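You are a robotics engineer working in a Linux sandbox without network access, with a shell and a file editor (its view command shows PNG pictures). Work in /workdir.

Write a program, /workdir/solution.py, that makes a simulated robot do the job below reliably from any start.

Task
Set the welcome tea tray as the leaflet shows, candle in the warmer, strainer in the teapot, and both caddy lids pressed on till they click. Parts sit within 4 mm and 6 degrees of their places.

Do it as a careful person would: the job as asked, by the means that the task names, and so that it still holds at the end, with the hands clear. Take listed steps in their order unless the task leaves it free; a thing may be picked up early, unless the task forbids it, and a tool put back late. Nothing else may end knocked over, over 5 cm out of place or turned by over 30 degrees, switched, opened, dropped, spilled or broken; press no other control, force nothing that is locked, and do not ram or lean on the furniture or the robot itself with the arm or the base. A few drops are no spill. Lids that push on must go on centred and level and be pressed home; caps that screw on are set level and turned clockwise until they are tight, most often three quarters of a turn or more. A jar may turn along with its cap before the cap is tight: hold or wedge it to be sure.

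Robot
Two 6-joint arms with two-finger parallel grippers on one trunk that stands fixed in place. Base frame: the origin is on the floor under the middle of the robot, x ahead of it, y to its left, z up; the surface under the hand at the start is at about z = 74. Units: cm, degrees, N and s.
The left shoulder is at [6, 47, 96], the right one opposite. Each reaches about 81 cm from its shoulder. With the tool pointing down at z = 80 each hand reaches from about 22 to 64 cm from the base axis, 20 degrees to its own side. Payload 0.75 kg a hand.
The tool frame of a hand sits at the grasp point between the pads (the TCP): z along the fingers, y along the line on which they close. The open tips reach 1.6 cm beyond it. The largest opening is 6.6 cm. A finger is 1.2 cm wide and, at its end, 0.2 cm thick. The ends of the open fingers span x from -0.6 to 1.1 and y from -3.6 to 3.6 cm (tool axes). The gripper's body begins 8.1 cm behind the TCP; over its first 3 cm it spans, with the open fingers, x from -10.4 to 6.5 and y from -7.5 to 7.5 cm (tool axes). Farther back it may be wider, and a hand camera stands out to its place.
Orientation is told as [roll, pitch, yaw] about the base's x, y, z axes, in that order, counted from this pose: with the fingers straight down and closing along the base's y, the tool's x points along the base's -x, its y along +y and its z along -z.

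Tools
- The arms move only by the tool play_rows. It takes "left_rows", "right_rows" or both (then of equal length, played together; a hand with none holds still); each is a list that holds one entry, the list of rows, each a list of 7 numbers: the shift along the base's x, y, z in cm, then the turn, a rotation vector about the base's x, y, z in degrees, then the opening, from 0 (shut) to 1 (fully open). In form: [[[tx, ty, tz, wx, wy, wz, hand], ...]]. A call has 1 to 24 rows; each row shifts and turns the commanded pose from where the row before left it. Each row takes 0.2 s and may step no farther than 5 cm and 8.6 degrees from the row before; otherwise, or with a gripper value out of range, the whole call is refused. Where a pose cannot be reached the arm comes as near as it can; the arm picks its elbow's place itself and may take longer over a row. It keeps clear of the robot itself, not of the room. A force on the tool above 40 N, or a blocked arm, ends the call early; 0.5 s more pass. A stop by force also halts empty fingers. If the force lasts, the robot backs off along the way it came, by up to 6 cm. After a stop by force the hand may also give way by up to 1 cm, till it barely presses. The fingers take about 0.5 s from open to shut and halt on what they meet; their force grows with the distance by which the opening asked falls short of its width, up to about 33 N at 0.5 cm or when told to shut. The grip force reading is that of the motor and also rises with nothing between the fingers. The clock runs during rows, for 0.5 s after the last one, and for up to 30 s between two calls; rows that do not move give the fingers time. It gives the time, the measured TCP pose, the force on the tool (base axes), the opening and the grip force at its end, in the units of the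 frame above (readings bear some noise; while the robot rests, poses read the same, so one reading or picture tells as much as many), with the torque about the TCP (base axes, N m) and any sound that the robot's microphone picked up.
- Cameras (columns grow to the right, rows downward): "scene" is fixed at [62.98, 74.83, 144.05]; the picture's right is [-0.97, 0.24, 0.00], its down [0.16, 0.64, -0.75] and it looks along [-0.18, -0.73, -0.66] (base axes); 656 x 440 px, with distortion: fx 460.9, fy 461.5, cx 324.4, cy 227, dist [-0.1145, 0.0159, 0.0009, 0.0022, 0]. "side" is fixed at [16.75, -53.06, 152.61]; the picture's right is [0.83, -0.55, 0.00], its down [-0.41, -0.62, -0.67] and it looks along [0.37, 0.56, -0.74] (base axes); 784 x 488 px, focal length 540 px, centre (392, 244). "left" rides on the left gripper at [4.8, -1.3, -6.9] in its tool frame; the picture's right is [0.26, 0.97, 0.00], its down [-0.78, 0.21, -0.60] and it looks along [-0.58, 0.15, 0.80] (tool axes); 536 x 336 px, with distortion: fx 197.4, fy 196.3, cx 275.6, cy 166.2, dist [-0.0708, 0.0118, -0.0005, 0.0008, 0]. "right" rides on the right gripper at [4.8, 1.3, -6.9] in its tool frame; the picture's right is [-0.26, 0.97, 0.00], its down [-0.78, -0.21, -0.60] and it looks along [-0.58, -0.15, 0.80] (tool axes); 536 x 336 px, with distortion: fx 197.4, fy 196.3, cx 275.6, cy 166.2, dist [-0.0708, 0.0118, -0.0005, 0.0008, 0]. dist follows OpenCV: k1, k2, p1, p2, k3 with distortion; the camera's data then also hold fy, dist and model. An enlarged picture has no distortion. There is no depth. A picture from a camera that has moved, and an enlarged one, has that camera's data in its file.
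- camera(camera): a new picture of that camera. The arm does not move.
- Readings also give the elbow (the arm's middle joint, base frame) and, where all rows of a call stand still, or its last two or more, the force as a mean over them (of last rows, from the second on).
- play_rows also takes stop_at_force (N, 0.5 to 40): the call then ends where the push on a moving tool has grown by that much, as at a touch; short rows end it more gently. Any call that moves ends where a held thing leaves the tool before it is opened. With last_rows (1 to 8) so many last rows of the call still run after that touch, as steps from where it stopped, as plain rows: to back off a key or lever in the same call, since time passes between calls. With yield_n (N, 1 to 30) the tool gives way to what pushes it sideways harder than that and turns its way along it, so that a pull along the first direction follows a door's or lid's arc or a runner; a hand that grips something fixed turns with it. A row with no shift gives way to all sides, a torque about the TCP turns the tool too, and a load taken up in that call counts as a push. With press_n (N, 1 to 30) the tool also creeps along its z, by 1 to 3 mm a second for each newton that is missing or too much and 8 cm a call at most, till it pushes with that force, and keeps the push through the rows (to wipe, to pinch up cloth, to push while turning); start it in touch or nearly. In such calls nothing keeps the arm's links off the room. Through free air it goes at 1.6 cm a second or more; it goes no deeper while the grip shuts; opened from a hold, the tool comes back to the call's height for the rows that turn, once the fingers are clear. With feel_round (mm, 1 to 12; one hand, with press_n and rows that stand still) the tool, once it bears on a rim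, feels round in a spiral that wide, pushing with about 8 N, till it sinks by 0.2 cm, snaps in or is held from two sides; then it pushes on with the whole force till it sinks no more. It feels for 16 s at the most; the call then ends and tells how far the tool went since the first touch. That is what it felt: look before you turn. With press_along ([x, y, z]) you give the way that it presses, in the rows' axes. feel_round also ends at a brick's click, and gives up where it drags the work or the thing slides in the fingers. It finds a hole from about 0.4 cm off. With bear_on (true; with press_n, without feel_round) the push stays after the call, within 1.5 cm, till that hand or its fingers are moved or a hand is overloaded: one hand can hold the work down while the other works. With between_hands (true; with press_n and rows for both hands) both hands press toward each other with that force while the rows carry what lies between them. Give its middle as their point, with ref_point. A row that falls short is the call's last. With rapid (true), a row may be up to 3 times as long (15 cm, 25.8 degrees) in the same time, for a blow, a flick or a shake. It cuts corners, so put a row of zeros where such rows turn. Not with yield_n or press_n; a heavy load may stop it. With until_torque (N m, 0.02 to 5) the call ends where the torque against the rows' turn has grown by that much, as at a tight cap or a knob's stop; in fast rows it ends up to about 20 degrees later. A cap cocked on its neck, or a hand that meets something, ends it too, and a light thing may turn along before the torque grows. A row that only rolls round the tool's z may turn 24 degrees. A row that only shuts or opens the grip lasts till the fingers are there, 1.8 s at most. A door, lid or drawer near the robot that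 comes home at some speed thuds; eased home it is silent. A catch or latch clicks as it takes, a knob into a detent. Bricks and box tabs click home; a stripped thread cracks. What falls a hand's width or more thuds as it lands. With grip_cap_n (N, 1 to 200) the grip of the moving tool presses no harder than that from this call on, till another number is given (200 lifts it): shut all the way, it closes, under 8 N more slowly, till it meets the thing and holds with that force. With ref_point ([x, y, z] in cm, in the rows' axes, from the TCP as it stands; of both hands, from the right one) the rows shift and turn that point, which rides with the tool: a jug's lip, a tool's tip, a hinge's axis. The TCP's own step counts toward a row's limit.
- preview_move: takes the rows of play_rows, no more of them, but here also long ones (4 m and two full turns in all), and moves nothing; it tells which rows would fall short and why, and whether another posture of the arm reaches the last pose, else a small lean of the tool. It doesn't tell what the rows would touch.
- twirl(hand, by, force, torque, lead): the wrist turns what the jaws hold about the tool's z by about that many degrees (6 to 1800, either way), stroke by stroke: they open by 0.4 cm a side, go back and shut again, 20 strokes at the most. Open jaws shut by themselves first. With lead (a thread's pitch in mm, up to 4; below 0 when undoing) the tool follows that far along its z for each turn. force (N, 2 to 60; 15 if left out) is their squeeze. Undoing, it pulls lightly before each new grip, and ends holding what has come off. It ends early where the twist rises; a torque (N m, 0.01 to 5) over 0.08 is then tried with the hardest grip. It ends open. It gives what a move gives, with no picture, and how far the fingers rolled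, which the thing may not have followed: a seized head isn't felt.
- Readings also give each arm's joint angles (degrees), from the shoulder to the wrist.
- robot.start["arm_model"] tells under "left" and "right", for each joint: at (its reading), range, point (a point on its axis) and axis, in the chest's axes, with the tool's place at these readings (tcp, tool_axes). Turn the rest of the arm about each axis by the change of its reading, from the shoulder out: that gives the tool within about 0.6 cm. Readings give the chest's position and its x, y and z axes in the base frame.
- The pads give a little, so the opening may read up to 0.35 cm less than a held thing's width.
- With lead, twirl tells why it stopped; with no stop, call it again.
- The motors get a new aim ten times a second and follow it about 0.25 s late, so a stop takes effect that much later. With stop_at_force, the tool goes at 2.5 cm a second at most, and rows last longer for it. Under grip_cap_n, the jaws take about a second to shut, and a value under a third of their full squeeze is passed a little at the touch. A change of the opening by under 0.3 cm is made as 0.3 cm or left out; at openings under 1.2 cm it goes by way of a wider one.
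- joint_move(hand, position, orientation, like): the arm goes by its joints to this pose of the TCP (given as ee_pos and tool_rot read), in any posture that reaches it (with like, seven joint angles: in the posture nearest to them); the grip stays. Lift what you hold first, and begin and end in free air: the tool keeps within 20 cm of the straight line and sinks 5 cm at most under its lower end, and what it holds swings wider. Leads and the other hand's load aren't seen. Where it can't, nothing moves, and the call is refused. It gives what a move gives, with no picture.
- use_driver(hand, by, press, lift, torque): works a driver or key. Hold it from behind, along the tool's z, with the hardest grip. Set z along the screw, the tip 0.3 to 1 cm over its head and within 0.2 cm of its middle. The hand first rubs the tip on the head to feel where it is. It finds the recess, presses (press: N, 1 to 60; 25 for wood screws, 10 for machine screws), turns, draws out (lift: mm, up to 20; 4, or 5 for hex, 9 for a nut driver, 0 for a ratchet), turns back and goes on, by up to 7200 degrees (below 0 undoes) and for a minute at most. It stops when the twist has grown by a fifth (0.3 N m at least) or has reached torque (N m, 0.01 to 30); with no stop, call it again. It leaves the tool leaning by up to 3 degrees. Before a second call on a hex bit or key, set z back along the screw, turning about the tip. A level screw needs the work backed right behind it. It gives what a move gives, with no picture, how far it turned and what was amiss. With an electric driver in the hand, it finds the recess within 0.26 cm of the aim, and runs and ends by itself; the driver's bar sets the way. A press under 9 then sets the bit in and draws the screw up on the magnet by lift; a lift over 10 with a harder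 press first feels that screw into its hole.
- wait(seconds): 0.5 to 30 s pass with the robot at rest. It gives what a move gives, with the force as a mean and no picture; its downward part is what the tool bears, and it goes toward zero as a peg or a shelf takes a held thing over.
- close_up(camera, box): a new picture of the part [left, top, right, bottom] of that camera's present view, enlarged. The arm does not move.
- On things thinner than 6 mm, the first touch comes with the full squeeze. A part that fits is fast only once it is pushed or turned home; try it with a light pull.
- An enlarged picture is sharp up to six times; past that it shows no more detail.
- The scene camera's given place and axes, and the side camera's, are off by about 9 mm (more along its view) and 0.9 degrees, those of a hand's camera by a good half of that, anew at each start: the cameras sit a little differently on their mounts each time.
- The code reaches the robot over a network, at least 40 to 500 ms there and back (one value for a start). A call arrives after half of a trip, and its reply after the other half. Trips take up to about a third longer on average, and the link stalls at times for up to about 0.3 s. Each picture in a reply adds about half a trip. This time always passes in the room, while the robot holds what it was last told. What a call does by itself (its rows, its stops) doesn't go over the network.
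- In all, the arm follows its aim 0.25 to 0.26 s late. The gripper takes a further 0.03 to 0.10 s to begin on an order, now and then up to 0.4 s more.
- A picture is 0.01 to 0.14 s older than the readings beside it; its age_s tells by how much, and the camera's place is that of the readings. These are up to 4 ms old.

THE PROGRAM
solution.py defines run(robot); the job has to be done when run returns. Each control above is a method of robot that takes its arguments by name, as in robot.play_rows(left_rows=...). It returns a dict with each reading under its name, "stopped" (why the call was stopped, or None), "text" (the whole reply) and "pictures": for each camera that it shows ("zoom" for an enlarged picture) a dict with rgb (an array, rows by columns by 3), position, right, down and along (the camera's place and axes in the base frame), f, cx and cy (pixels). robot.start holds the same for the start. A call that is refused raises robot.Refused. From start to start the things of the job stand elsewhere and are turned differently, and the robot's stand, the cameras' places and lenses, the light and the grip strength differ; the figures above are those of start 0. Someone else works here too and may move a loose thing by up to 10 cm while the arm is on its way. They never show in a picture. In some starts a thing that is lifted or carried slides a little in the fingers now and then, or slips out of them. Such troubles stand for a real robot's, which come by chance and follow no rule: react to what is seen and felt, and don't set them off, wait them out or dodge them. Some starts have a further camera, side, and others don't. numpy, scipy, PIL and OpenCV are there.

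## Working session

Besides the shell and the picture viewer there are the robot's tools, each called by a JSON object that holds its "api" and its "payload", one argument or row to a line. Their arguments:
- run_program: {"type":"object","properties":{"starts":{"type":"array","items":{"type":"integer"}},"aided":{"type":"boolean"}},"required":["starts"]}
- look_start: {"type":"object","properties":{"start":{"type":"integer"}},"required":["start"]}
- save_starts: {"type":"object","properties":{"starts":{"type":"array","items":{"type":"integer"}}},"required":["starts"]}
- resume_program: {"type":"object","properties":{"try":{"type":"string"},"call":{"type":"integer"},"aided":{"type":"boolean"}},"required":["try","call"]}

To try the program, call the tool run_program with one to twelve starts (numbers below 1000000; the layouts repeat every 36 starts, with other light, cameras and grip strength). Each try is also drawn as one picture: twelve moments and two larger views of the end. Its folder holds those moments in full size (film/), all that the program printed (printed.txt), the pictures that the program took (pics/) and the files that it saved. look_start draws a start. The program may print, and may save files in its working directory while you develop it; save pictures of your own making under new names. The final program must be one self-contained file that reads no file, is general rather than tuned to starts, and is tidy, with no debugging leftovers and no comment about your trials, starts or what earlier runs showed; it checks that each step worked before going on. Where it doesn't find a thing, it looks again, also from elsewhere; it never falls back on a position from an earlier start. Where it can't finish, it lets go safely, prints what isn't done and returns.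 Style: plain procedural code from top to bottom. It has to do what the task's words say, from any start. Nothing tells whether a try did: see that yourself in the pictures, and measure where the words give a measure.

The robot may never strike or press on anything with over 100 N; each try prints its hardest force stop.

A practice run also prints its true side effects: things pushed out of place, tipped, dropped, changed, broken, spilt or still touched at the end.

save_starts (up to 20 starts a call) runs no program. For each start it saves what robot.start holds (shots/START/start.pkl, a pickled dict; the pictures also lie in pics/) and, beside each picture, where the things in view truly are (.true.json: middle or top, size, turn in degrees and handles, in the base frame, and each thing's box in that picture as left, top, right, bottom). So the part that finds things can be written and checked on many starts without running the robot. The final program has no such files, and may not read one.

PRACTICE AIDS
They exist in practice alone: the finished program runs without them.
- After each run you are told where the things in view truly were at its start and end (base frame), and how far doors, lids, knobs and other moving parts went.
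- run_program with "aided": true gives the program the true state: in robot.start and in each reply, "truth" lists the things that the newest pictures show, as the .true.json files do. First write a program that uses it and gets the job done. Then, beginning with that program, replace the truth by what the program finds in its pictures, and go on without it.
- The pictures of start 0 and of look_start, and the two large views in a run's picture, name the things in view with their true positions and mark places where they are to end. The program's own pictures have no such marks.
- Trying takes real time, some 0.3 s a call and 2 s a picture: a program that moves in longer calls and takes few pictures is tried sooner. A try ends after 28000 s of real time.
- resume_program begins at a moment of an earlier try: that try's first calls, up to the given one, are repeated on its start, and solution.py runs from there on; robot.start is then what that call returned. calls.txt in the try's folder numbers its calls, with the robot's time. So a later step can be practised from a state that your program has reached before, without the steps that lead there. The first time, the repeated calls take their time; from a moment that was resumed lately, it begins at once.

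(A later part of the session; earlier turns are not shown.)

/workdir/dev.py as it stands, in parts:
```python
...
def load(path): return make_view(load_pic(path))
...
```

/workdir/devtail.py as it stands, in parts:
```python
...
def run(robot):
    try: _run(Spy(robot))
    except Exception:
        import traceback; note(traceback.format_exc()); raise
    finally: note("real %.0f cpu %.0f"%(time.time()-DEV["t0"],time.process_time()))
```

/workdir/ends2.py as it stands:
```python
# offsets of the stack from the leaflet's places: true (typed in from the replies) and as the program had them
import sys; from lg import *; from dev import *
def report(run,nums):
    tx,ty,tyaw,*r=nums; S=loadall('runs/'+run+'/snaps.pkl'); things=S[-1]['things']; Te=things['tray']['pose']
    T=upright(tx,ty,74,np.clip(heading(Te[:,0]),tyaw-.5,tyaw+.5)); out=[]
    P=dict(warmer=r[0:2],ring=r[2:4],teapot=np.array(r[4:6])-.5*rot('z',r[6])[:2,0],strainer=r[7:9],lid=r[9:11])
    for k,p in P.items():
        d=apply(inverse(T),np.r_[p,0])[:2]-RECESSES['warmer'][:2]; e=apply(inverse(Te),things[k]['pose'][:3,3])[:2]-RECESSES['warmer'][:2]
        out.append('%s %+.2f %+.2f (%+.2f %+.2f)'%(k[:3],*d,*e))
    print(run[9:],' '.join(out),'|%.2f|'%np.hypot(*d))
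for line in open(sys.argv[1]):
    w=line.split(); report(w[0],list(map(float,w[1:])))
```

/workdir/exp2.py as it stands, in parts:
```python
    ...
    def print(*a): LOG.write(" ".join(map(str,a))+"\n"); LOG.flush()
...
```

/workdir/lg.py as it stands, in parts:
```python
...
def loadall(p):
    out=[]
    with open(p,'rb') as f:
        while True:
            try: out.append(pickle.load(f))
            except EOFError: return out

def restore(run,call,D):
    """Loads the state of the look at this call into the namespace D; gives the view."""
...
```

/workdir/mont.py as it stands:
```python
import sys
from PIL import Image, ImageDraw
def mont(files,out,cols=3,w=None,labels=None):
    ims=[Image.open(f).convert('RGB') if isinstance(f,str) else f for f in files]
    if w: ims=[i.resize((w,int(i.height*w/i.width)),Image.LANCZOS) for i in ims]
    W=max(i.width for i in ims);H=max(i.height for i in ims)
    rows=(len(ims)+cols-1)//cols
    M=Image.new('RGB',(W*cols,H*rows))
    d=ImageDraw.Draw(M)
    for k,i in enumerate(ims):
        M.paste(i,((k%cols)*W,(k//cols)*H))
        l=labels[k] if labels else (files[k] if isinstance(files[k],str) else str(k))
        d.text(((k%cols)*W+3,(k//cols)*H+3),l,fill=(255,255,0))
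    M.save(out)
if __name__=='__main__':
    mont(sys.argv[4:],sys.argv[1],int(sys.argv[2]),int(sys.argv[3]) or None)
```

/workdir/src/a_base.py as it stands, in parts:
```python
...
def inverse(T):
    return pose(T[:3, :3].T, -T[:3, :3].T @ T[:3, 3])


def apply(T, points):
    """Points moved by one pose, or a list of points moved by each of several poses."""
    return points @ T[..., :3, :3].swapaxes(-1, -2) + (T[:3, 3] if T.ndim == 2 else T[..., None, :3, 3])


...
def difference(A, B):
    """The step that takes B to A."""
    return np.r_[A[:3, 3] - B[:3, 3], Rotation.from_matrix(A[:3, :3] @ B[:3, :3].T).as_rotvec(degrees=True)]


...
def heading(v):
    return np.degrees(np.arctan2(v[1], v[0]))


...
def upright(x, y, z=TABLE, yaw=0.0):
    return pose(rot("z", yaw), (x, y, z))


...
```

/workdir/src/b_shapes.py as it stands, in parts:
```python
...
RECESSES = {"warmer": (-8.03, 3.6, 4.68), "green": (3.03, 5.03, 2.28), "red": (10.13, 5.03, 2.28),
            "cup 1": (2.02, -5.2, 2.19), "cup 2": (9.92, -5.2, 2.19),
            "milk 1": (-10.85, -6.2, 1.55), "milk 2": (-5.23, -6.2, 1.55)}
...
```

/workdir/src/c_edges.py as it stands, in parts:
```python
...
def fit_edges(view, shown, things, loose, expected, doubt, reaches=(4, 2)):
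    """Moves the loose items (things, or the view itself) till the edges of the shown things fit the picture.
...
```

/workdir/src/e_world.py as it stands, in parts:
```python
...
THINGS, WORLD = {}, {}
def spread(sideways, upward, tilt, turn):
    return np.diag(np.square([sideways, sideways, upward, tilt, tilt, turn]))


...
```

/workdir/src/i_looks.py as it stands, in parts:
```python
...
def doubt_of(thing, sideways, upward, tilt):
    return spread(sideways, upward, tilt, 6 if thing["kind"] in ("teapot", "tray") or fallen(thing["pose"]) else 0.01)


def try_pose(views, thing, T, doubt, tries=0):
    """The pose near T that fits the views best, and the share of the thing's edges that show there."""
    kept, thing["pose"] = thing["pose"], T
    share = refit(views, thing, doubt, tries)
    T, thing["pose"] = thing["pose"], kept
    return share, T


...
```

```bash
cd /workdir && export OMP_NUM_THREADS=1 OPENBLAS_NUM_THREADS=1 && python3 ends2.py e018.txt; grep -h -E "centre" runs/018_start*/log.txt | head -50; cat sh.sh; cat stats.py
```

```text
154 war +0.06 +0.17 (+0.09 +0.02) rin +0.06 +0.27 (+0.11 +0.08) tea +0.01 +0.30 (+0.06 +0.20) str +0.06 +0.17 (+0.13 +0.12) lid -0.04 +0.27 (+0.03 +0.19) |0.27|
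159 war +0.09 +0.11 (+0.00 -0.11) rin +0.19 +0.01 (+0.16 -0.16) tea +0.24 -0.05 (+0.17 -0.16) str +0.09 +0.01 (+0.10 -0.23) lid -0.01 +0.01 (-0.04 -0.18) |0.02|
161 war -0.02 +0.13 (+0.01 +0.04) rin -0.03 +0.03 (-0.02 -0.04) tea +0.00 -0.05 (+0.05 -0.00) str +0.07 +0.03 (+0.03 +0.06) lid -0.02 +0.13 (-0.00 +0.09) |0.13|
165 war +0.07 +0.08 (+0.10 +0.08) rin +0.07 +0.08 (+0.10 +0.00) tea -0.08 +0.01 (+0.15 +0.07) str -0.03 -0.02 (+0.03 -0.06) lid +0.07 -0.02 (+0.13 +0.01) |0.08|
167 war -0.00 -0.07 (+0.08 -0.02) rin -0.00 -0.17 (+0.04 -0.18) tea -0.06 -0.25 (-0.04 -0.16) str -0.00 -0.07 (-0.10 -0.25) lid +0.10 +0.03 (-0.01 -0.09) |0.10|
168 war +0.11 +0.07 (+0.04 +0.03) rin +0.11 +0.07 (+0.13 +0.05) tea +0.27 +0.00 (+0.15 +0.04) str +0.11 +0.07 (+0.07 +0.21) lid +0.01 +0.17 (-0.06 +0.21) |0.17|
170 war +0.08 +0.05 (+0.08 +0.05) rin +0.18 +0.05 (+0.18 -0.00) tea +0.20 -0.04 (+0.14 -0.06) str +0.28 -0.06 (+0.26 -0.11) lid +0.37 -0.16 (+0.32 -0.17) |0.41|
173 war +0.03 -0.12 (-0.01 -0.17) rin -0.06 -0.01 (-0.02 -0.15) tea +0.04 -0.01 (+0.10 -0.03) str +0.04 -0.02 (+0.03 -0.13) lid +0.05 +0.08 (+0.06 -0.06) |0.09|
175 war -0.05 -0.07 (+0.07 -0.06) rin -0.05 -0.07 (+0.10 -0.08) tea -0.08 -0.03 (+0.04 -0.02) str -0.05 +0.03 (+0.08 -0.02) lid -0.06 +0.13 (+0.08 +0.03) |0.14|
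178 war -0.13 -0.14 (-0.01 +0.02) rin -0.13 -0.24 (-0.07 -0.15) tea -0.10 -0.22 (-0.09 -0.07) str +0.08 -0.05 (+0.02 -0.07) lid +0.18 -0.05 (+0.14 +0.06) |0.19|
151 war +0.03 -0.01 (+0.15 +0.00) rin +0.14 +0.09 (+0.23 +0.05) tea +0.17 +0.20 (+0.18 +0.23) str +0.15 +0.29 (+0.18 +0.23) lid +0.05 +0.19 (+0.13 +0.15) |0.20|
149 war +0.08 +0.05 (+0.06 +0.07) rin -0.02 +0.05 (+0.03 -0.03) tea +0.01 -0.02 (-0.03 +0.05) str -0.01 +0.15 (-0.04 +0.09) lid -0.11 +0.16 (-0.13 +0.13) |0.20|
125|   centre [ 0.18 -0.03 -0.00] -> [-0.05  0.11 -0.15]
144|   centre [ 0.11  0.17 -0.00] -> [ 0.19  0.10 -0.10]
163|   centre [ 0.24  0.12 -0.00] -> [ 0.13  0.22 -0.09]
95|   centre [-0.08 -0.19  0.00] -> [-0.09 -0.20  0.14]
138|   centre [ 0.15 -0.06 -0.00] -> [ 0.08  0.04 -0.06]
159|   centre [ 0.27 -0.12 -0.00] -> [ 0.25 -0.06  0.12]
180|   centre [ 0.39 -0.16  0.00] -> [ 0.13 -0.01  0.07]
161|   centre [ 0.23 -0.05 -0.00] -> [-0.01 -0.06 -0.01]
127|   centre [-0.09 -0.21 -0.00] -> [-0.08 -0.24 -0.01]
151|   centre [-0.15 -0.15 -0.00] -> [-0.03 -0.15  0.43]
172|   centre [-0.11 -0.26  0.00] -> [-0.19  0.01  0.12]
120|   centre [ 0.22 -0.10  0.00] -> [0.02 0.10 0.19]
110|   centre [ 0.05 -0.12  0.00] -> [ 0.09 -0.15  0.25]
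153|   centre [-0.01 -0.16  0.00] -> [ 0.12 -0.23  0.15]
215|   centre [ 0.01 -0.16  0.00] -> [ 0.02 -0.16  0.23]
185|   centre [ 0.28 -0.16 -0.00] -> [-0.33  0.30 -0.01]
213|   centre [-0.22  0.21 -0.00] -> [-0.22  0.11 -0.03]
253|   centre [-0.16  0.13 -0.00] -> [ 0.09 -0.03  0.22]
124|   centre [ 0.02 -0.19  0.00] -> [-0.01 -0.20  0.01]
125|   centre [0.11 0.17 0.00] -> [0.16 0.16 0.09]
148|   centre [-0.07  0.21  0.00] -> [-0.07  0.15  0.01]
171|   centre [0.10 0.14 0.00] -> [-0.19 -0.09  0.11]
131|   centre [-0.05 -0.13 -0.00] -> [-0.02  0.00 -0.04]
167|   centre [ 0.14  0.09 -0.00] -> [ 0.16  0.04 -0.02]
99|   centre [ 0.15 -0.04  0.00] -> [-0.20  0.17  0.07]
129|   centre [-0.09  0.11  0.00] -> [-0.02 -0.04  0.29]
168|   centre [0.07 0.13 0.00] -> [ 0.15 -0.12  0.31]
#!/bin/bash
# sh.sh run_start from to [filter]
awk -F'|' -v a=$2 -v b=$3 '$1>=a && $1<=b' runs/$1/log.txt | grep -v "${4:-zzzz}" | cut -c1-${5:-170}
import re,sys,glob,collections,numpy as np
np.set_printoptions(precision=2,suppress=True,linewidth=200)
att=collections.defaultdict(list); push=[]; letgo=collections.defaultdict(list); sprang=collections.defaultdict(list); inh=collections.defaultdict(list); loc=collections.defaultdict(list); wid=collections.defaultdict(list)
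num=lambda s:[float(x) for x in re.findall(r'-?\d+\.\d+',s)]
for f in sorted(sum([glob.glob(f'runs/{r}_*/log.txt') for r in sys.argv[1:]],[])):
    cur=None;n=0;last=None
    for l in open(f):
        if '|' not in l: continue
        c,t=l.split('|',1)
        m=re.match(r'(\w+)( \d)? -> ',t)
        if m: cur=m[1]; n=0
        if t.startswith('  set down'): place='None' not in t
        if 'down?' in t: n+=1
        if 'sprang' in t:
            if place: att[cur].append(n)
            sprang[cur].append(num(t)[:3])
        if 'let go level' in t and place: letgo[cur].append(num(t))
        if 'in hand' in t and 'TROUBLE' not in t: inh[cur].append(num(t)[0])
        if 'locate' in t: loc[cur].append(num(t)[0])
        if 'grip miss' in t: wid[cur].append(num(t)[-1])
        if t.startswith('press'): push.append([f.split('/')[1][4:],t.strip()[6:],[]])
        if 'push' in t and 'drift' in t: push[-1][2].append('%s:F%.0f d%.1f%s'%(t.split()[1],num(t)[2],np.hypot(*num(t.split('drift')[1])[:2]),'!' if 'snap' in t else ''))
for k in att:
    L=np.array(letgo[k])
    print('%-9s'%k,'attempts',sorted(att[k]),'\n    level min %.2f'%L[:,0].min(),'askew-level max %.2f'%(L[:,4]-L[:,0]).max(),'off max %.2f'%np.hypot(L[:,1],L[:,2]).max(),'askew z',np.percentile(L[:,7],[0,100]),'lean max',L[:,8].max(),'| in hand',np.percentile(inh[k],[0,10,50]),'locate',np.percentile(loc[k],[0,10,50]),'width',np.percentile(wid[k],[0,100]),'sprang',abs(np.array(sprang[k])).max(0))
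for p in push: print(p[0],p[1],' '.join(p[2]))
```

```bash
cd /workdir && ./sh.sh 018_start170 0 400 'locate|in hand' 170 | awk '/ring ->/{f=1} /green ->|red ->/{f=0} f' | head -80
```

```text
68|ring -> ring left cost 2.1 tilt 12 spot False
70|   LOST ring 0.08 360
70|   locate 0.10 [-0.66 -1.00 -0.00  0.00  0.00  0.00]
70|TROUBLE the ring is not where it was
71|find ring left [47.43 27.52 74.00]
73|   recognise level 0.15 [46.49 27.27 74.00] lean 0 False
73|   recognise askew 0.16 [46.55 27.31 73.90] lean 6
73|   recognise level 0.83 [39.62 23.40 74.00] lean 0 False
73|   recognise askew 0.84 [39.62 23.44 74.02] lean 4
73|   recognise askew 0.83 [39.61 23.47 74.17] lean 5
73|ring -> ring left cost 2.1 tilt 9 spot False
75|   locate 0.76 [-0.00  0.00  0.00 -0.02 -0.03  0.00]
78|   locate 0.71 [ 0.00 -0.00  0.00 -0.02 -0.04  0.00]
79|   grip miss [0.11 0.02 0.05] width 0.18
80|  set down ring ring [54.18  8.82 78.22] lean 0
82|   in hand 0.78 [-0.51  0.03  0.04 -0.13 -0.95 -2.77]
84|   in hand 0.72 [ 0.01  0.01 -0.01 -0.13  0.12  0.03]
88|   lower from [-0.05  0.03  0.87] to -0.15 left [ 0.07 -0.07  0.26]
89|   lower from [-0.05  0.03  0.87] to -0.45 left [ 0.19 -0.09  0.14]
90|   in hand 0.74 [ 0.00  0.02 -0.08 -0.08 -0.62 -0.01]
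90|   down? [0.05 0.06 0.21] highest 0.23 lean 0.3
91|   sprang [ 0.10  0.00 -0.01] 5
93|   let go level 0.76 [0.07 0.01 0.12] askew 0.74 [0.07 0.02 0.15] lean 0.5 turn 0.0
93|   seat ring lost False
93|teapot -> teapot left cost 3.1 tilt 21 spot False
95|   locate 0.74 [-0.00 -0.00  0.00 -0.02  0.00 -0.09]
98|   locate 0.74 [-0.01 -0.01 -0.00 -0.02  0.03  5.88]
101|   grip miss [-0.04 -0.05 -0.11] width 5.85
102|  set down teapot teapot [54.27  8.83 79.12] lean 0
105|   in hand 0.73 [0.19 0.02 0.20 0.69 0.31 2.10]
107|   in hand 0.74 [-0.03 -0.03  0.02  0.63 -0.24  1.11]
110|   lower from [-0.04  0.02  1.23] to -0.15 left [ 0.37 -0.14  1.00]
111|   in hand 0.78 [ 0.15  0.01 -0.06  0.88  1.29  2.37]
111|   down? [ 0.17 -0.11  1.01] highest 1.06 lean 0.9
116|   lower from [-0.02  0.07  0.92] to -0.15 left [0.34 0.01 0.92]
117|   in hand 0.75 [ 0.15  0.02 -0.07 -0.08  1.34  0.14]
117|   down? [0.13 0.06 0.93] highest 0.98 lean 0.9
123|   lower from [-0.02  0.09  0.82] to -0.15 left [0.10 0.12 0.15]
124|   in hand 0.75 [ 0.00 -0.00  0.00  0.10  0.02  0.13]
124|   down? [0.06 0.18 0.12] highest 0.13 lean 0.2
125|   centre [0.11 0.17 0.00] -> [0.16 0.16 0.09]
126|   sprang [-0.03 -0.03 -0.03] 5
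128|   let go level 0.78 [0.01 0.23 0.11] askew 0.80 [-0.02  0.23  0.15] lean 0.1 turn 0.4
128|   seat teapot lost False
128|strainer -> strainer right cost 5.6 tilt 48 spot False
131|   locate 0.80 [ 0.00 -0.01  0.00 -0.00 -0.01 -0.00]
134|   locate 0.74 [-0.01  0.01  0.00  0.05  0.03  0.00]
135|   grip miss [ 0.02 -0.08 -0.12] width 4.8
136|  set down strainer strainer [54.28  9.11 82.52] lean 0
139|   in hand 0.71 [ 0.06 -0.01  0.13 -0.15  0.44  0.36]
141|   in hand 0.70 [ 0.01 -0.02 -0.00  0.14  0.11 -0.06]
145|   lower from [ 0.05 -0.02  4.51] to 3.10 left [0.12 0.21 3.45]
146|   lower from [ 0.05 -0.02  4.51] to -0.15 left [0.02 0.04 0.04]
147|   in hand 0.80 [ 0.08  0.04 -0.11 -0.24  0.34  0.10]
147|   down? [-0.15 -0.09  0.06] highest 0.08 lean 0.5
148|   centre [-0.07  0.21  0.00] -> [-0.07  0.15  0.01]
149|   sprang [ 0.11 -0.05 -0.02] 5
151|   let go level 0.77 [ 0.00 -0.22  0.08] askew 0.77 [-0.05 -0.26  0.11] lean 0.4 turn 0.0
151|   seat strainer lost False
151|lid -> lid right cost 5.1 tilt 48 spot False
153|   locate 0.86 [-0.01  0.02  0.02 -0.01 -0.02 -0.00]
157|   locate 0.80 [-0.00  0.01  0.00 -0.02 -0.01 -0.00]
158|   grip miss [ 0.02 -0.01  0.04] width 1.47
159|  set down lid lid [54.19  8.79 86.83] lean 0
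161|   in hand 0.75 [ 0.08 -0.04  0.09  0.02  0.20 -0.05]
163|   in hand 0.77 [ 0.01 -0.00 -0.02 -0.09 -0.10  0.10]
168|   lower from [ 0.08 -0.13  0.87] to -0.15 left [-0.03  0.06  0.30]
169|   lower from [ 0.08 -0.13  0.87] to -0.45 left [0.15 0.05 0.29]
170|   in hand 0.70 [-0.00 -0.00  0.01  0.10 -0.02 -0.11]
170|   down? [ 0.13 -0.01  0.28] highest 0.29 lean 0.4
171|   centre [0.10 0.14 0.00] -> [-0.19 -0.09  0.11]
172|   sprang [ 0.23  0.07 -0.05] 5
174|   let go level 0.77 [ 0.02 -0.12  0.08] askew 0.80 [ 0.01 -0.13  0.10] lean 0.7 turn 0.0
174|   seat lid lost False
```

```bash
cd /workdir && export OMP_NUM_THREADS=1 OPENBLAS_NUM_THREADS=1 && cat lg.py dev.py && cat > an6.py <<'E'
import sys; from lg import *; from dev import *
np.set_printoptions(precision=2,suppress=True,linewidth=200,floatmode='fixed',sign=' ')
S=loadall('runs/'+sys.argv[1]+'/snaps.pkl')
for s in S:
    th=s['things']
    if s['found'] is None or not th['warmer']['seat']: continue
    Te=th['tray']['pose']; out=[]
    for k in ('warmer','ring','teapot','strainer','lid'):
        if th[k]['seat'] or th[k]['held']:
            e=apply(inverse(Te),th[k]['pose'][:3,3])[:2]-RECESSES['warmer'][:2]
            if np.hypot(*e)<2: out.append('%s%s %s'%(k[:3],'*' if th[k]['held'] else ' ',e))
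    print(s['call'],s['hand'][0],Te[:2,3],'%.1f'%heading(Te[:,0]),'n%3d'%s['found'].get('tray',(0,0))[1],' '.join(out))
E
python3 an6.py 018_start170 | awk '$1>=88' | head -40;  python3 an6.py 018_start170 | tail -3
```

```text
import pickle,sys,numpy as np
def loadall(p):
    out=[]
    with open(p,'rb') as f:
        while True:
            try: out.append(pickle.load(f))
            except EOFError: return out

def restore(run,call,D):
    """Loads the state of the look at this call into the namespace D; gives the view."""
    import glob,copy
    S=loadall(f'/workdir/runs/{run}/snaps.pkl')
    s=[v for v in S if v['call']==call][-1]
    w=[v for v in S if v['world'] and v['call']>=call][0]
    D['ARMS'].clear(); D['ARMS'].update(copy.deepcopy(s['arms'])); D['THINGS'].clear(); D['THINGS'].update(copy.deepcopy(s['things']))
    D['WORLD'].clear(); D['WORLD'].update(copy.deepcopy(w['world']))
    for t in D['THINGS'].values():
        for k,v in dict(lost=False,seat=None,clicked=False,askew=False).items(): t.setdefault(k,v)
        if 'rule' in t: t['rule']=D['Grip'](*t['rule'])
    f=picture(run,call)
    v=D['load'](f); v.update(hand=s['hand'],tool=s['tool']); D['prepare'](v); v['pose']=s['pose']; v['found']=s['found']; v['truth']=s['truth']; v['file']=f
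    return v


def picture(run,call):
    import glob,os
    calls=[int(l.split()[0]) for l in open(f'/workdir/runs/{run}/calls.txt') if l.split()[-1]=='camera']
    F=sorted(glob.glob(f'/workdir/runs/{run}/pics/*.png'),key=lambda f:int(os.path.basename(f).split('_')[0]))
    return [f for f in F if not os.path.basename(f).startswith('000')][calls.index(call)]
import glob,json,pickle,time,os,sys
for _f in sorted(glob.glob('/workdir/src/[a-y]_*.py')): exec(compile(open(_f).read(),_f,'exec'))
from mont import mont
from PIL import Image
np.set_printoptions(precision=2,suppress=True,linewidth=220)
KIND={'welcome tea tray':'tray','teapot warmer':'warmer','warmer candle':'candle','steel warmer ring':'ring','green teapot':'teapot','tea strainer':'strainer','teapot lid':'lid','white tea cup':'cup','milk portion':'milk','green tea caddy':'caddy','red tea caddy':'caddy','caddy lid':'cap'}
def load_pic(path):
    d=json.load(open(path[:-4]+'.json')); d['rgb']=cv2.imread(path)[:,:,::-1].copy(); return d
def load(path): return make_view(load_pic(path))
def from_truth(L):
    out=[]
    for t in L:
        if t['name'] not in KIND: continue
        k=KIND[t['name']]; x,y,z=t['centre']; T=upright(x,y,t['foot_top_z'][0],t['yaw'])
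        if k=='teapot': T[:3,3]-=T[:3,0]*0.5
        nm=t['name'].split()[0] if k=='caddy' else k
        if k in('cup','milk','cap'): nm+=' %d'%(1+sum(o['kind']==k for o in out))
        out.append(dict(kind=k,name=nm,pose=T))
    return out
def truth(s):
    from lay import things
    return from_truth(things(s%36))
def draw(view,things,zoom=2,crop=None,dots=True):
    im=cv2.resize(view['rgb'],None,fx=zoom,fy=zoom,interpolation=cv2.INTER_CUBIC)
    for t in things:
        P,N=outline(view,t,things,5 if dots else 4)
        if not len(P): continue
        for u in (project(view,P)+.5)*zoom-.5: cv2.circle(im,(int(u[0]*16),int(u[1]*16)),12,(255,0,255),-1,cv2.LINE_AA,4)
    if crop is not None: im=im[int(crop[1]*zoom):int(crop[3]*zoom),int(crop[0]*zoom):int(crop[2]*zoom)]
    return Image.fromarray(im)
ON=[.1,.1,.02,.05,.05,.01]

LOG=[]
def note(*a): LOG.append('['+' '.join(map(str,a)).strip()+']')
def snapshot(v): pass
90 l [ 50.96   0.61] -87.7 n163 war  [-0.04 -0.04] rin* [-0.06  0.08]
93 l [ 50.97   0.62] -87.7 n183 war  [-0.03 -0.04] rin  [-0.07  0.02]
95 l [ 50.98   0.63] -87.6 n194 war  [-0.01 -0.06] rin  [-0.03  0.02]
98 l [ 50.98   0.64] -87.6 n161 war  [-0.00 -0.06] rin  [-0.04  0.03]
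105 l [ 50.99   0.63] -87.5 n 25 war  [-0.00 -0.06] rin  [-0.04  0.03] tea* [ 0.06  0.09]
107 l [ 50.99   0.63] -87.5 n 32 war  [-0.00 -0.06] rin  [-0.04  0.03] tea* [-0.20 -0.25]
111 l [ 50.99   0.63] -87.5 n 23 war  [-0.01 -0.06] rin  [-0.04  0.03] tea* [ 0.06  0.37]
117 l [ 50.99   0.62] -87.5 n 18 war  [-0.01 -0.06] rin  [-0.04  0.03] tea* [-0.10  0.34]
124 l [ 50.99   0.62] -87.5 n 21 war  [-0.01 -0.06] rin  [-0.04  0.03] tea* [-0.22  0.10]
128 l [ 50.99   0.62] -87.5 n 44 war  [-0.01 -0.06] rin  [-0.04  0.03] tea  [-0.16  0.16]
131 r [ 50.94   0.62] -87.6 n153 war  [-0.02 -0.01] rin  [-0.08  0.08] tea  [-0.34  0.08]
134 r [ 50.94   0.63] -87.7 n131 war  [-0.01 -0.00] rin  [-0.07  0.07] tea  [-0.33  0.08]
139 r [ 50.94   0.62] -87.7 n  0 war  [-0.02 -0.01] rin  [-0.06  0.07] tea  [-0.26  0.10] str* [-0.24  0.13]
141 r [ 50.94   0.62] -87.7 n  0 war  [-0.02 -0.01] rin  [-0.06  0.07] tea  [-0.25  0.10] str* [-0.23 -0.09]
147 r [ 50.95   0.62] -87.7 n 12 war  [-0.02 -0.02] rin  [-0.06  0.05] tea  [-0.24  0.05] str* [-0.06  0.11]
151 r [ 50.95   0.62] -87.7 n  0 war  [-0.02 -0.02] rin  [-0.06  0.05] tea  [-0.24  0.05] str  [-0.15 -0.06]
153 r [ 50.95   0.50] -87.7 n 28 war  [-0.12 -0.03] rin  [-0.15  0.04] tea  [-0.32  0.05] str  [-0.14 -0.04]
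157 r [ 50.95   0.49] -87.7 n 66 war  [-0.13 -0.02] rin  [-0.16  0.05] tea  [-0.33  0.06] str  [-0.15 -0.04]
161 r [ 50.95   0.49] -87.7 n  0 war  [-0.13 -0.02] rin  [-0.15  0.05] tea  [-0.29  0.07] str  [-0.10 -0.04] lid* [ 0.21  0.06]
163 r [ 50.95   0.50] -87.7 n  0 war  [-0.13 -0.02] rin  [-0.15  0.05] tea  [-0.29  0.07] str  [-0.10 -0.04] lid* [-0.13 -0.11]
170 r [ 50.95   0.50] -87.7 n  0 war  [-0.13 -0.02] rin  [-0.15  0.05] tea  [-0.28  0.07] str  [-0.09 -0.05] lid* [-0.02  0.08]
174 r [ 50.95   0.50] -87.7 n  0 war  [-0.13 -0.02] rin  [-0.15  0.05] tea  [-0.28  0.07] str  [-0.09 -0.05] lid  [ 0.08 -0.20]
176 r [ 50.95   0.50] -87.7 n  0 war  [-0.13 -0.02] rin  [-0.15  0.05] tea  [-0.28  0.08] str  [-0.10 -0.05] lid  [-0.02 -0.09]
180 r [ 50.95   0.49] -87.7 n  0 war  [-0.13 -0.02] rin  [-0.15  0.05] tea  [-0.28  0.08] str  [-0.10 -0.05] lid  [-0.02 -0.09]
186 r [ 50.94   0.54] -87.7 n253 war  [-0.06  0.01] rin  [-0.08  0.08] tea  [-0.23  0.06] str  [-0.05 -0.06] lid  [ 0.02 -0.09]
188 r [ 50.93   0.55] -87.7 n253 war  [-0.02  0.03] rin  [-0.05  0.09] tea  [-0.21  0.07] str  [-0.03 -0.05] lid  [ 0.05 -0.08]
191 r [ 50.93   0.56] -87.7 n253 war  [-0.01  0.04] rin  [-0.04  0.09] tea  [-0.20  0.07] str  [-0.02 -0.05] lid  [ 0.06 -0.07]
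194 r [ 50.93   0.58] -87.7 n290 war  [ 0.03  0.04] rin  [ 0.02  0.11] tea  [-0.16  0.05] str  [ 0.02 -0.05] lid  [ 0.10 -0.07]
196 r [ 50.92   0.57] -87.7 n146 war  [ 0.04  0.05] rin  [ 0.06  0.13] tea  [-0.13  0.07] str  [ 0.05 -0.03] lid  [ 0.14 -0.06]
199 r [ 50.92   0.57] -87.7 n 74 war  [ 0.05  0.05] rin  [ 0.07  0.13] tea  [-0.13  0.07] str  [ 0.05 -0.03] lid  [ 0.14 -0.05]
203 r [ 50.91   0.57] -87.8 n124 war  [ 0.05  0.05] rin  [ 0.07  0.13] tea  [-0.12  0.07] str  [ 0.06 -0.03] lid  [ 0.14 -0.05]
205 r [ 50.91   0.57] -87.8 n113 war  [ 0.05  0.05] rin  [ 0.07  0.13] tea  [-0.12  0.07] str  [ 0.06 -0.04] lid  [ 0.15 -0.05]
208 r [ 50.92   0.57] -87.8 n100 war  [ 0.05  0.05] rin  [ 0.07  0.12] tea  [-0.13  0.06] str  [ 0.05 -0.04] lid  [ 0.14 -0.06]
211 r [ 50.93   0.56] -87.8 n192 war  [ 0.05  0.04] rin  [ 0.08  0.11] tea  [-0.12  0.05] str  [ 0.06 -0.05] lid  [ 0.15 -0.07]
213 r [ 50.94   0.55] -87.8 n  0 war  [ 0.04  0.03] rin  [ 0.08  0.10] tea  [-0.13  0.04] str  [ 0.05 -0.06] lid  [ 0.15 -0.07]
216 r [ 50.94   0.55] -87.8 n  0 war  [ 0.04  0.03] rin  [ 0.08  0.10] tea  [-0.13  0.04] str  [ 0.05 -0.06] lid  [ 0.15 -0.07]
220 r [ 50.92   0.57] -87.8 n114 war  [ 0.07  0.05] rin  [ 0.11  0.13] tea  [-0.11  0.06] str  [ 0.07 -0.04] lid  [ 0.17 -0.05]
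222 r [ 50.92   0.57] -87.8 n113 war  [ 0.07  0.06] rin  [ 0.12  0.14] tea  [-0.10  0.07] str  [ 0.08 -0.03] lid  [ 0.18 -0.04]
226 r [ 50.92   0.57] -87.8 n121 war  [ 0.08  0.06] rin  [ 0.13  0.14] tea  [-0.09  0.07] str  [ 0.09 -0.02] lid  [ 0.19 -0.04]
229 r [ 50.92   0.57] -87.8 n 96 war  [ 0.08  0.06] rin  [ 0.13  0.15] tea  [-0.08  0.08] str  [ 0.10 -0.02] lid  [ 0.20 -0.02]
344 r [ 51.01   0.61] -87.8 n175 war  [ 0.10  0.04] rin  [ 0.19 -0.00] tea  [ 0.14 -0.09] str  [ 0.27 -0.09] lid  [ 0.33 -0.17]
347 r [ 51.03   0.60] -87.7 n 71 war  [ 0.08  0.03] rin  [ 0.18 -0.02] tea  [ 0.13 -0.09] str  [ 0.26 -0.11] lid  [ 0.32 -0.18]
350 l [ 51.01   0.60] -87.7 n111 war  [ 0.08  0.05] rin  [ 0.18 -0.00] tea  [ 0.14 -0.06] str  [ 0.26 -0.11] lid  [ 0.32 -0.17]
```

```bash
cd /workdir && export OMP_NUM_THREADS=1 OPENBLAS_NUM_THREADS=1 && python3 an6.py 018_start170 | awk '$1>=229' | head -50;  ./sh.sh 018_start170 176 350 'locate|in hand|sprang|lower|seat|down|grip miss' 150 | head -50
```

```text
229 r [ 50.92   0.57] -87.8 n 96 war  [ 0.08  0.06] rin  [ 0.13  0.15] tea  [-0.08  0.08] str  [ 0.10 -0.02] lid  [ 0.20 -0.02]
231 r [ 50.91   0.57] -87.8 n105 war  [ 0.08  0.08] rin  [ 0.15  0.17] tea  [-0.05  0.10] str  [ 0.11 -0.00] lid  [ 0.21 -0.01]
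241 r [ 50.91   0.57] -87.8 n 80 war  [ 0.09  0.07] rin  [ 0.15  0.17] tea  [-0.04  0.10] str  [ 0.11 -0.01] lid  [ 0.21 -0.02]
244 r [ 50.92   0.57] -87.8 n 21 war  [ 0.09  0.07] rin  [ 0.16  0.16] tea  [-0.04  0.09] str  [ 0.12 -0.02] lid  [ 0.22 -0.03]
248 r [ 50.92   0.58] -87.8 n112 war  [ 0.10  0.08] rin  [ 0.16  0.16] tea  [-0.03  0.09] str  [ 0.12 -0.03] lid  [ 0.23 -0.04]
250 r [ 50.92   0.58] -87.8 n111 war  [ 0.10  0.08] rin  [ 0.17  0.16] tea  [-0.03  0.09] str  [ 0.13 -0.03] lid  [ 0.23 -0.04]
253 r [ 50.93   0.58] -87.8 n111 war  [ 0.11  0.09] rin  [ 0.16  0.15] tea  [-0.03  0.09] str  [ 0.12 -0.03] lid  [ 0.23 -0.05]
256 r [ 50.93   0.58] -87.8 n120 war  [ 0.11  0.09] rin  [ 0.17  0.16] tea  [-0.03  0.09] str  [ 0.13 -0.03] lid  [ 0.23 -0.04]
258 r [ 50.93   0.59] -87.8 n116 war  [ 0.12  0.10] rin  [ 0.20  0.17] tea  [-0.01  0.09] str  [ 0.14 -0.03] lid  [ 0.25 -0.04]
267 r [ 50.92   0.59] -87.8 n 33 war  [ 0.12  0.10] rin  [ 0.20  0.17] tea  [-0.01  0.09] str  [ 0.14 -0.03] lid  [ 0.25 -0.04]
270 r [ 50.92   0.60] -87.8 n 11 war  [ 0.12  0.10] rin  [ 0.20  0.17] tea  [-0.01  0.09] str  [ 0.15 -0.03] lid  [ 0.26 -0.04]
274 r [ 50.89   0.64] -87.8 n193 war  [ 0.15  0.13] rin  [ 0.21  0.19] tea  [ 0.05  0.13] str  [ 0.22  0.03] lid  [ 0.32  0.02]
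276 r [ 50.88   0.63] -87.8 n194 war  [ 0.15  0.14] rin  [ 0.20  0.18] tea  [ 0.06  0.13] str  [ 0.24  0.05] lid  [ 0.32  0.03]
282 r [ 50.88   0.62] -87.8 n193 war  [ 0.14  0.14] rin  [ 0.19  0.16] tea  [ 0.05  0.13] str  [ 0.22  0.06] lid  [ 0.31  0.03]
285 r [ 50.89   0.63] -87.8 n291 war  [ 0.12  0.14] rin  [ 0.19  0.16] tea  [ 0.07  0.12] str  [ 0.24  0.05] lid  [ 0.33  0.01]
287 r [ 50.89   0.63] -87.8 n  0 war  [ 0.11  0.13] rin  [ 0.19  0.16] tea  [ 0.09  0.11] str  [ 0.25  0.04] lid  [ 0.35  0.01]
290 r [ 50.89   0.63] -87.8 n  0 war  [ 0.11  0.13] rin  [ 0.19  0.16] tea  [ 0.09  0.11] str  [ 0.25  0.04] lid  [ 0.35  0.01]
294 r [ 50.90   0.63] -87.8 n179 war  [ 0.11  0.12] rin  [ 0.19  0.14] tea  [ 0.08  0.10] str  [ 0.24  0.03] lid  [ 0.33 -0.01]
296 r [ 50.92   0.62] -87.8 n168 war  [ 0.09  0.11] rin  [ 0.17  0.13] tea  [ 0.07  0.09] str  [ 0.22  0.01] lid  [ 0.30 -0.03]
301 r [ 50.93   0.61] -87.8 n128 war  [ 0.08  0.09] rin  [ 0.17  0.11] tea  [ 0.07  0.07] str  [ 0.21 -0.01] lid  [ 0.29 -0.04]
304 r [ 50.94   0.60] -87.8 n233 war  [ 0.07  0.07] rin  [ 0.16  0.10] tea  [ 0.06  0.06] str  [ 0.20 -0.01] lid  [ 0.29 -0.05]
307 l [ 50.98   0.59] -87.8 n 74 war  [ 0.07  0.05] rin  [ 0.16  0.08] tea  [ 0.05  0.02] str  [ 0.20 -0.05] lid  [ 0.29 -0.09]
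310 l [ 50.99   0.59] -87.8 n 69 war  [ 0.07  0.04] rin  [ 0.17  0.07] tea  [ 0.06  0.02] str  [ 0.21 -0.05] lid  [ 0.29 -0.10]
315 l [ 50.97   0.61] -87.8 n116 war  [ 0.07  0.09] rin  [ 0.19  0.10] tea  [ 0.11  0.01] str  [ 0.22 -0.03] lid  [ 0.31 -0.08]
317 l [ 50.97   0.61] -87.8 n114 war  [ 0.07  0.09] rin  [ 0.18  0.10] tea  [ 0.11 -0.00] str  [ 0.22 -0.03] lid  [ 0.31 -0.08]
322 l [ 50.98   0.60] -87.8 n107 war  [ 0.08  0.08] rin  [ 0.17  0.08] tea  [ 0.11 -0.01] str  [ 0.22 -0.04] lid  [ 0.31 -0.09]
325 l [ 50.96   0.61] -87.8 n158 war  [ 0.09  0.10] rin  [ 0.19  0.10] tea  [ 0.13  0.01] str  [ 0.24 -0.03] lid  [ 0.31 -0.07]
329 r [ 50.95   0.59] -87.8 n 40 war  [ 0.09  0.10] rin  [ 0.18  0.09] tea  [ 0.13  0.01] str  [ 0.23 -0.04] lid  [ 0.30 -0.07]
332 r [ 50.95   0.59] -87.8 n 17 war  [ 0.09  0.10] rin  [ 0.18  0.09] tea  [ 0.12  0.01] str  [ 0.23 -0.04] lid  [ 0.29 -0.06]
337 r [ 51.00   0.62] -87.8 n151 war  [ 0.13  0.05] rin  [ 0.20  0.04] tea  [ 0.14 -0.06] str  [ 0.26 -0.07] lid  [ 0.34 -0.13]
339 r [ 51.01   0.63] -87.8 n135 war  [ 0.13  0.03] rin  [ 0.21  0.02] tea  [ 0.15 -0.08] str  [ 0.29 -0.08] lid  [ 0.34 -0.15]
341 r [ 51.02   0.62] -87.7 n151 war  [ 0.12  0.02] rin  [ 0.20  0.00] tea  [ 0.15 -0.09] str  [ 0.28 -0.09] lid  [ 0.33 -0.17]
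344 r [ 51.01   0.61] -87.8 n175 war  [ 0.10  0.04] rin  [ 0.19 -0.00] tea  [ 0.14 -0.09] str  [ 0.27 -0.09] lid  [ 0.33 -0.17]
347 r [ 51.03   0.60] -87.7 n 71 war  [ 0.08  0.03] rin  [ 0.18 -0.02] tea  [ 0.13 -0.09] str  [ 0.26 -0.11] lid  [ 0.32 -0.18]
350 l [ 51.01   0.60] -87.7 n111 war  [ 0.08  0.05] rin  [ 0.18 -0.00] tea  [ 0.14 -0.06] str  [ 0.26 -0.11] lid  [ 0.32 -0.17]
176|   locate 0.74 [ 0.00 -0.00  0.00 -0.00 -0.01 -0.00]
180|   locate 0.75 [ 0.00 -0.00 -0.00  0.00 -0.02  0.00]
182|   grip miss [-0.00 -0.04 -0.06] width 4.23
183|  set down green green [56.10 -2.33 74.75] lean 0
186|   in hand 0.78 [ 0.06 -0.06 -0.06  0.25  0.14 -0.17]
188|   in hand 0.82 [ 0.01  0.00  0.00 -0.03  0.05  0.02]
190|   lower from [0.02 0.04 1.13] to -0.15 left [0.07 0.02 0.03]
191|   in hand 0.77 [-0.00 -0.00 -0.00 -0.06 -0.01  0.01]
191|   down? [ 0.06 -0.06  0.06] highest 0.12 lean 1.4
192|   sprang [-0.09  0.01  0.05] 5
194|   let go level 0.77 [ 0.06 -0.00  0.05] askew 0.80 [0.09 0.03 0.09] lean 0.7 turn 0.0
194|   seat green lost False
194|red -> red right cost 2.1 tilt 18 spot False
196|   locate 0.80 [ 0.00  0.00  0.01  0.05 -0.04 -0.00]
199|   locate 0.83 [ 0.00  0.00 -0.00  0.01 -0.08 -0.00]
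200|   grip miss [-0.17 -0.11 -0.06] width 4.29
201|  set down red red [56.34 -9.36 74.75] lean 0
203|   in hand 0.81 [ 0.07 -0.05 -0.03  0.19  0.28 -0.04]
205|   in hand 0.79 [ 0.01  0.00  0.01 -0.05  0.11  0.01]
207|   lower from [ 0.07 -0.02  1.25] to -0.15 left [ 0.12  0.04 -0.05]
208|   in hand 0.77 [ 0.01 -0.01 -0.04  0.14 -0.04 -0.05]
208|   down? [-0.00 -0.02 -0.02] highest -0.00 lean 0.4
209|   sprang [-0.01  0.02  0.02] 5
211|   let go level 0.76 [-0.02  0.05  0.02] askew 0.75 [0.08 0.09 0.04] lean 1.1 turn 0.0
211|   seat red lost False
211|cap 1 -> cap 1 right cost 3.1 tilt 30 spot False
213|   locate 0.77 [-0.00  0.00  0.00 -0.00  0.00  0.00]
216|   locate 0.87 [-0.01  0.00  0.01  0.02  0.00 -0.00]
217|   grip miss [0.16 0.09 0.06] width 4.68
218|  set down cap 1 cap 1 [56.13 -2.28 79.51] lean 0
220|   in hand 0.84 [ 0.06 -0.04  0.06 -0.23 -0.28 -0.10]
222|   in hand 0.87 [ 0.01  0.01 -0.03 -0.16  0.03  0.17]
223|   lower from [ 0.05 -0.03  2.20] to 0.35 left [0.06 0.13 0.42]
224|   lower from [ 0.05 -0.03  2.20] to -0.15 left [0.20 0.18 0.29]
225|   lower from [ 0.05 -0.03  2.20] to -0.45 left [0.22 0.21 0.21]
226|   in hand 0.86 [ 0.05  0.01 -0.05 -0.22  2.14  0.14]
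226|   down? [0.08 0.08 0.22] highest 0.28 lean 1.4
227|   sprang [0.11 0.01 0.05] 5
229|   let go level 0.84 [0.10 0.06 0.13] askew 0.85 [0.05 0.03 0.19] lean 0.6 turn 0.0
229|   seat cap 1 lost False
229|press cap 1 right tilt 27.0 cost 2.3
231|   locate 0.80 [-0.01 -0.01  0.02  0.00  0.00 -0.00]
235|   push 10 [-0.4, -1.7, 11.4] drift [0.13 0.12 0.20] dq [-0.04  0.31 -0.61  0.27  0.68 -0.14] []
236|   push 18 [5.5, 4.1, 18.0] drift [0.06 0.05 0.17] dq [-0.05  0.16 -0.31  0.31  0.71 -0.12] []
237|      >> None ['heard: snap']
237|   push 26 [7.0, 5.5, 25.6] drift [-0.05 -0.02  0.11] dq [-0.05  0.08 -0.12  0.39  0.89 -0.04] ['snap']
239|cap 2 -> cap 2 right cost 3.1 tilt 18 spot False
241|   locate 0.84 [-0.00  0.00 -0.00  0.01  0.00 -0.00]
244|   locate 0.87 [-0.00  0.00 -0.01 -0.00  0.00  0.00]
245|   grip miss [-0.03 -0.18 -0.03] width 4.68
```

```bash
cd /workdir && ls shots/0/pics | head; python3 -c "
import json,glob
f=sorted(glob.glob('shots/0/pics/*.true.json'))[0]
d=json.load(open(f)); print(json.dumps(d)[:900])"; ls runs/018_start170; cat runs/018_start170/printed.txt | head
```

```text
000_left.json
000_left.png
000_left.true.json
000_right.json
000_right.png
000_right.true.json
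000_scene.json
000_scene.png
000_scene.true.json
000_side.json
{"time_s": 0.0, "things": [{"name": "welcome tea tray", "centre": [55.1, 6.9, 75.0], "size": [29.2, 20.2, 2.1], "yaw": -85.0, "tilt": 0, "foot_top_z": [74.0, 76.1], "box": [85, 93, 281, 206]}, {"name": "teapot warmer", "centre": [37.6, 32.6, 76.1], "size": [9.2, 9.2, 4.2], "yaw": 144.0, "tilt": 0, "foot_top_z": [74.0, 78.2], "box": [332, 52, 405, 121]}, {"name": "warmer candle", "centre": [34.7, 22.6, 74.8], "size": [3.8, 3.8, 1.6], "yaw": -84.0, "tilt": 0, "foot_top_z": [74.0, 75.6], "box": [294, 36, 323, 67]}, {"name": "steel warmer ring", "centre": [52.0, 32.1, 74.8], "size": [9.2, 9.2, 1.7], "yaw": -78.0, "tilt": 0, "foot_top_z": [74.0, 75.7], "box": [306, 140, 339, 180]}, {"name": "green teapot", "centre": [64.3, 32.5, 77.7], "size": [15.5, 9.6, 7.4], "yaw": 90.0, "tilt": 0, "foot_top_z": [74.0, 81.4], "box": [283, 194, 347, 239]}, {"name": "tea strainer", "centre": [36.6, 8.8, 76.5
calls.txt
film
film.png
log.txt
moves.pkl
pics
printed.txt
snaps.pkl
solution.py
the ring is not where it was
The tray is set.
```

```bash
cd /workdir && export OMP_NUM_THREADS=1 OPENBLAS_NUM_THREADS=1 && cat > an7.py <<'E'
import sys,lg; from lg import *; from dev import *
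import dev
np.set_printoptions(precision=2,suppress=True,linewidth=200,floatmode='fixed',sign=' ')
err=[]
for line in open('e018.txt'):
    w=line.split(); run=w[0]; tx,ty,tyaw,*r=map(float,w[1:])
    S=loadall('runs/'+run+'/snaps.pkl'); Te=S[-1]['things']['tray']['pose']
    T=upright(tx,ty,74,np.clip(heading(Te[:,0]),tyaw-.5,tyaw+.5))
    true={k:apply(inverse(T),np.r_[p,0])[:2]-RECESSES['warmer'][:2] for k,p in dict(strainer=r[7:9],lid=r[9:11]).items()}
    out=[]
    for s in S[-1:]:
        v=restore(run,s['call'],dev.__dict__); tray=THINGS['tray']; things=list(THINGS.values())
        old={k:apply(inverse(tray['pose']),THINGS[k]['pose'][:3,3])[:2]-RECESSES['warmer'][:2] for k in true}
        p0=v['pose'].copy()
        _,f=fit_edges(v,[tray],things,[v],[v['pose']],spread(.15,.15,.3,.3),(3,2,2))
        new={}
        for k in true:
            sh,Tk=try_pose([v],THINGS[k],THINGS[k]['pose'],doubt_of(THINGS[k],.3,.03,.1),300)
            new[k]=apply(inverse(tray['pose']),Tk[:3,3])[:2]-RECESSES['warmer'][:2]
        print(run[9:],s['hand'][0],'cam',difference(v['pose'],p0),'n',f['tray'][1],'| lid true',true['lid'],'old',old['lid'],'new',new['lid'],'| str true',true['strainer'],'old',old['strainer'],'new',new['strainer'])
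        err.append(np.r_[old['lid']-true['lid'],new['lid']-true['lid'],old['strainer']-true['strainer'],new['strainer']-true['strainer']])
err=np.array(err); print(err.mean(0),err.std(0))
E
python3 an7.py
```

```text
154 l cam [ 0.03  0.00 -0.00  0.04 -0.02 -0.05] n 91 | lid true [-0.04  0.27] old [ 0.03  0.19] new [ 0.03  0.23] | str true [ 0.06  0.17] old [ 0.13  0.12] new [ 0.09 -0.12]
159 l cam [-0.07  0.04  0.14 -0.12 -0.10  0.07] n 107 | lid true [-0.01  0.01] old [-0.04 -0.18] new [-0.03 -0.04] | str true [ 0.09  0.01] old [ 0.10 -0.23] new [ 0.10 -0.61]
161 l cam [-0.03 -0.01  0.04 -0.00 -0.06 -0.01] n 97 | lid true [-0.02  0.13] old [-0.00  0.09] new [ 0.02  0.11] | str true [ 0.07  0.03] old [ 0.03  0.06] new [-0.01 -0.07]
165 l cam [-0.02  0.01  0.03 -0.04 -0.04  0.03] n 108 | lid true [ 0.07 -0.02] old [ 0.13  0.01] new [ 0.13  0.04] | str true [-0.03 -0.02] old [ 0.03 -0.06] new [-0.00 -0.10]
167 l cam [-0.01  0.00  0.05  0.03 -0.09 -0.02] n 104 | lid true [ 0.10  0.03] old [-0.01 -0.09] new [ 0.03  0.06] | str true [-0.00 -0.07] old [-0.10 -0.25] new [-0.09 -0.22]
168 l cam [-0.05 -0.01  0.06 -0.04 -0.02  0.07] n 102 | lid true [ 0.01  0.17] old [-0.06  0.21] new [-0.07  0.22] | str true [ 0.11  0.07] old [ 0.07  0.21] new [ 0.03  0.07]
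170 l cam [-0.00  0.03  0.05  0.03 -0.10 -0.11] n 112 | lid true [ 0.37 -0.16] old [ 0.32 -0.17] new [ 0.35 -0.07] | str true [ 0.28 -0.06] old [ 0.26 -0.11] new [ 0.03 -0.50]
173 l cam [ 0.02  0.01  0.00 -0.03 -0.06  0.12] n 94 | lid true [ 0.05  0.08] old [ 0.06 -0.06] new [ 0.03  0.02] | str true [ 0.04 -0.02] old [ 0.03 -0.13] new [-0.03 -0.12]
175 l cam [ 0.00  0.01 -0.00  0.01 -0.02  0.11] n 97 | lid true [-0.06  0.13] old [ 0.08  0.03] new [ 0.02  0.04] | str true [-0.05  0.03] old [ 0.08 -0.02] new [ 0.01 -0.05]
178 l cam [-0.02 -0.01  0.04 -0.01 -0.02  0.07] n 100 | lid true [ 0.18 -0.05] old [ 0.14  0.06] new [ 0.12  0.06] | str true [ 0.08 -0.05] old [ 0.02 -0.07] new [ 0.03 -0.05]
151 l cam [-0.03  0.03  0.08 -0.09 -0.07 -0.05] n 89 | lid true [ 0.05  0.19] old [ 0.13  0.15] new [ 0.18  0.26] | str true [ 0.15  0.29] old [ 0.18  0.23] new [ 0.19  0.16]
149 l cam [-0.02  0.00  0.02  0.03 -0.04  0.03] n 105 | lid true [-0.11  0.16] old [-0.13  0.13] new [-0.16  0.18] | str true [-0.01  0.15] old [-0.04  0.09] new [-0.07  0.05]
[ 0.01 -0.05  0.01  0.01  0.00 -0.06 -0.04 -0.17] [ 0.07  0.08  0.06  0.06  0.06  0.09  0.08  0.18]
```

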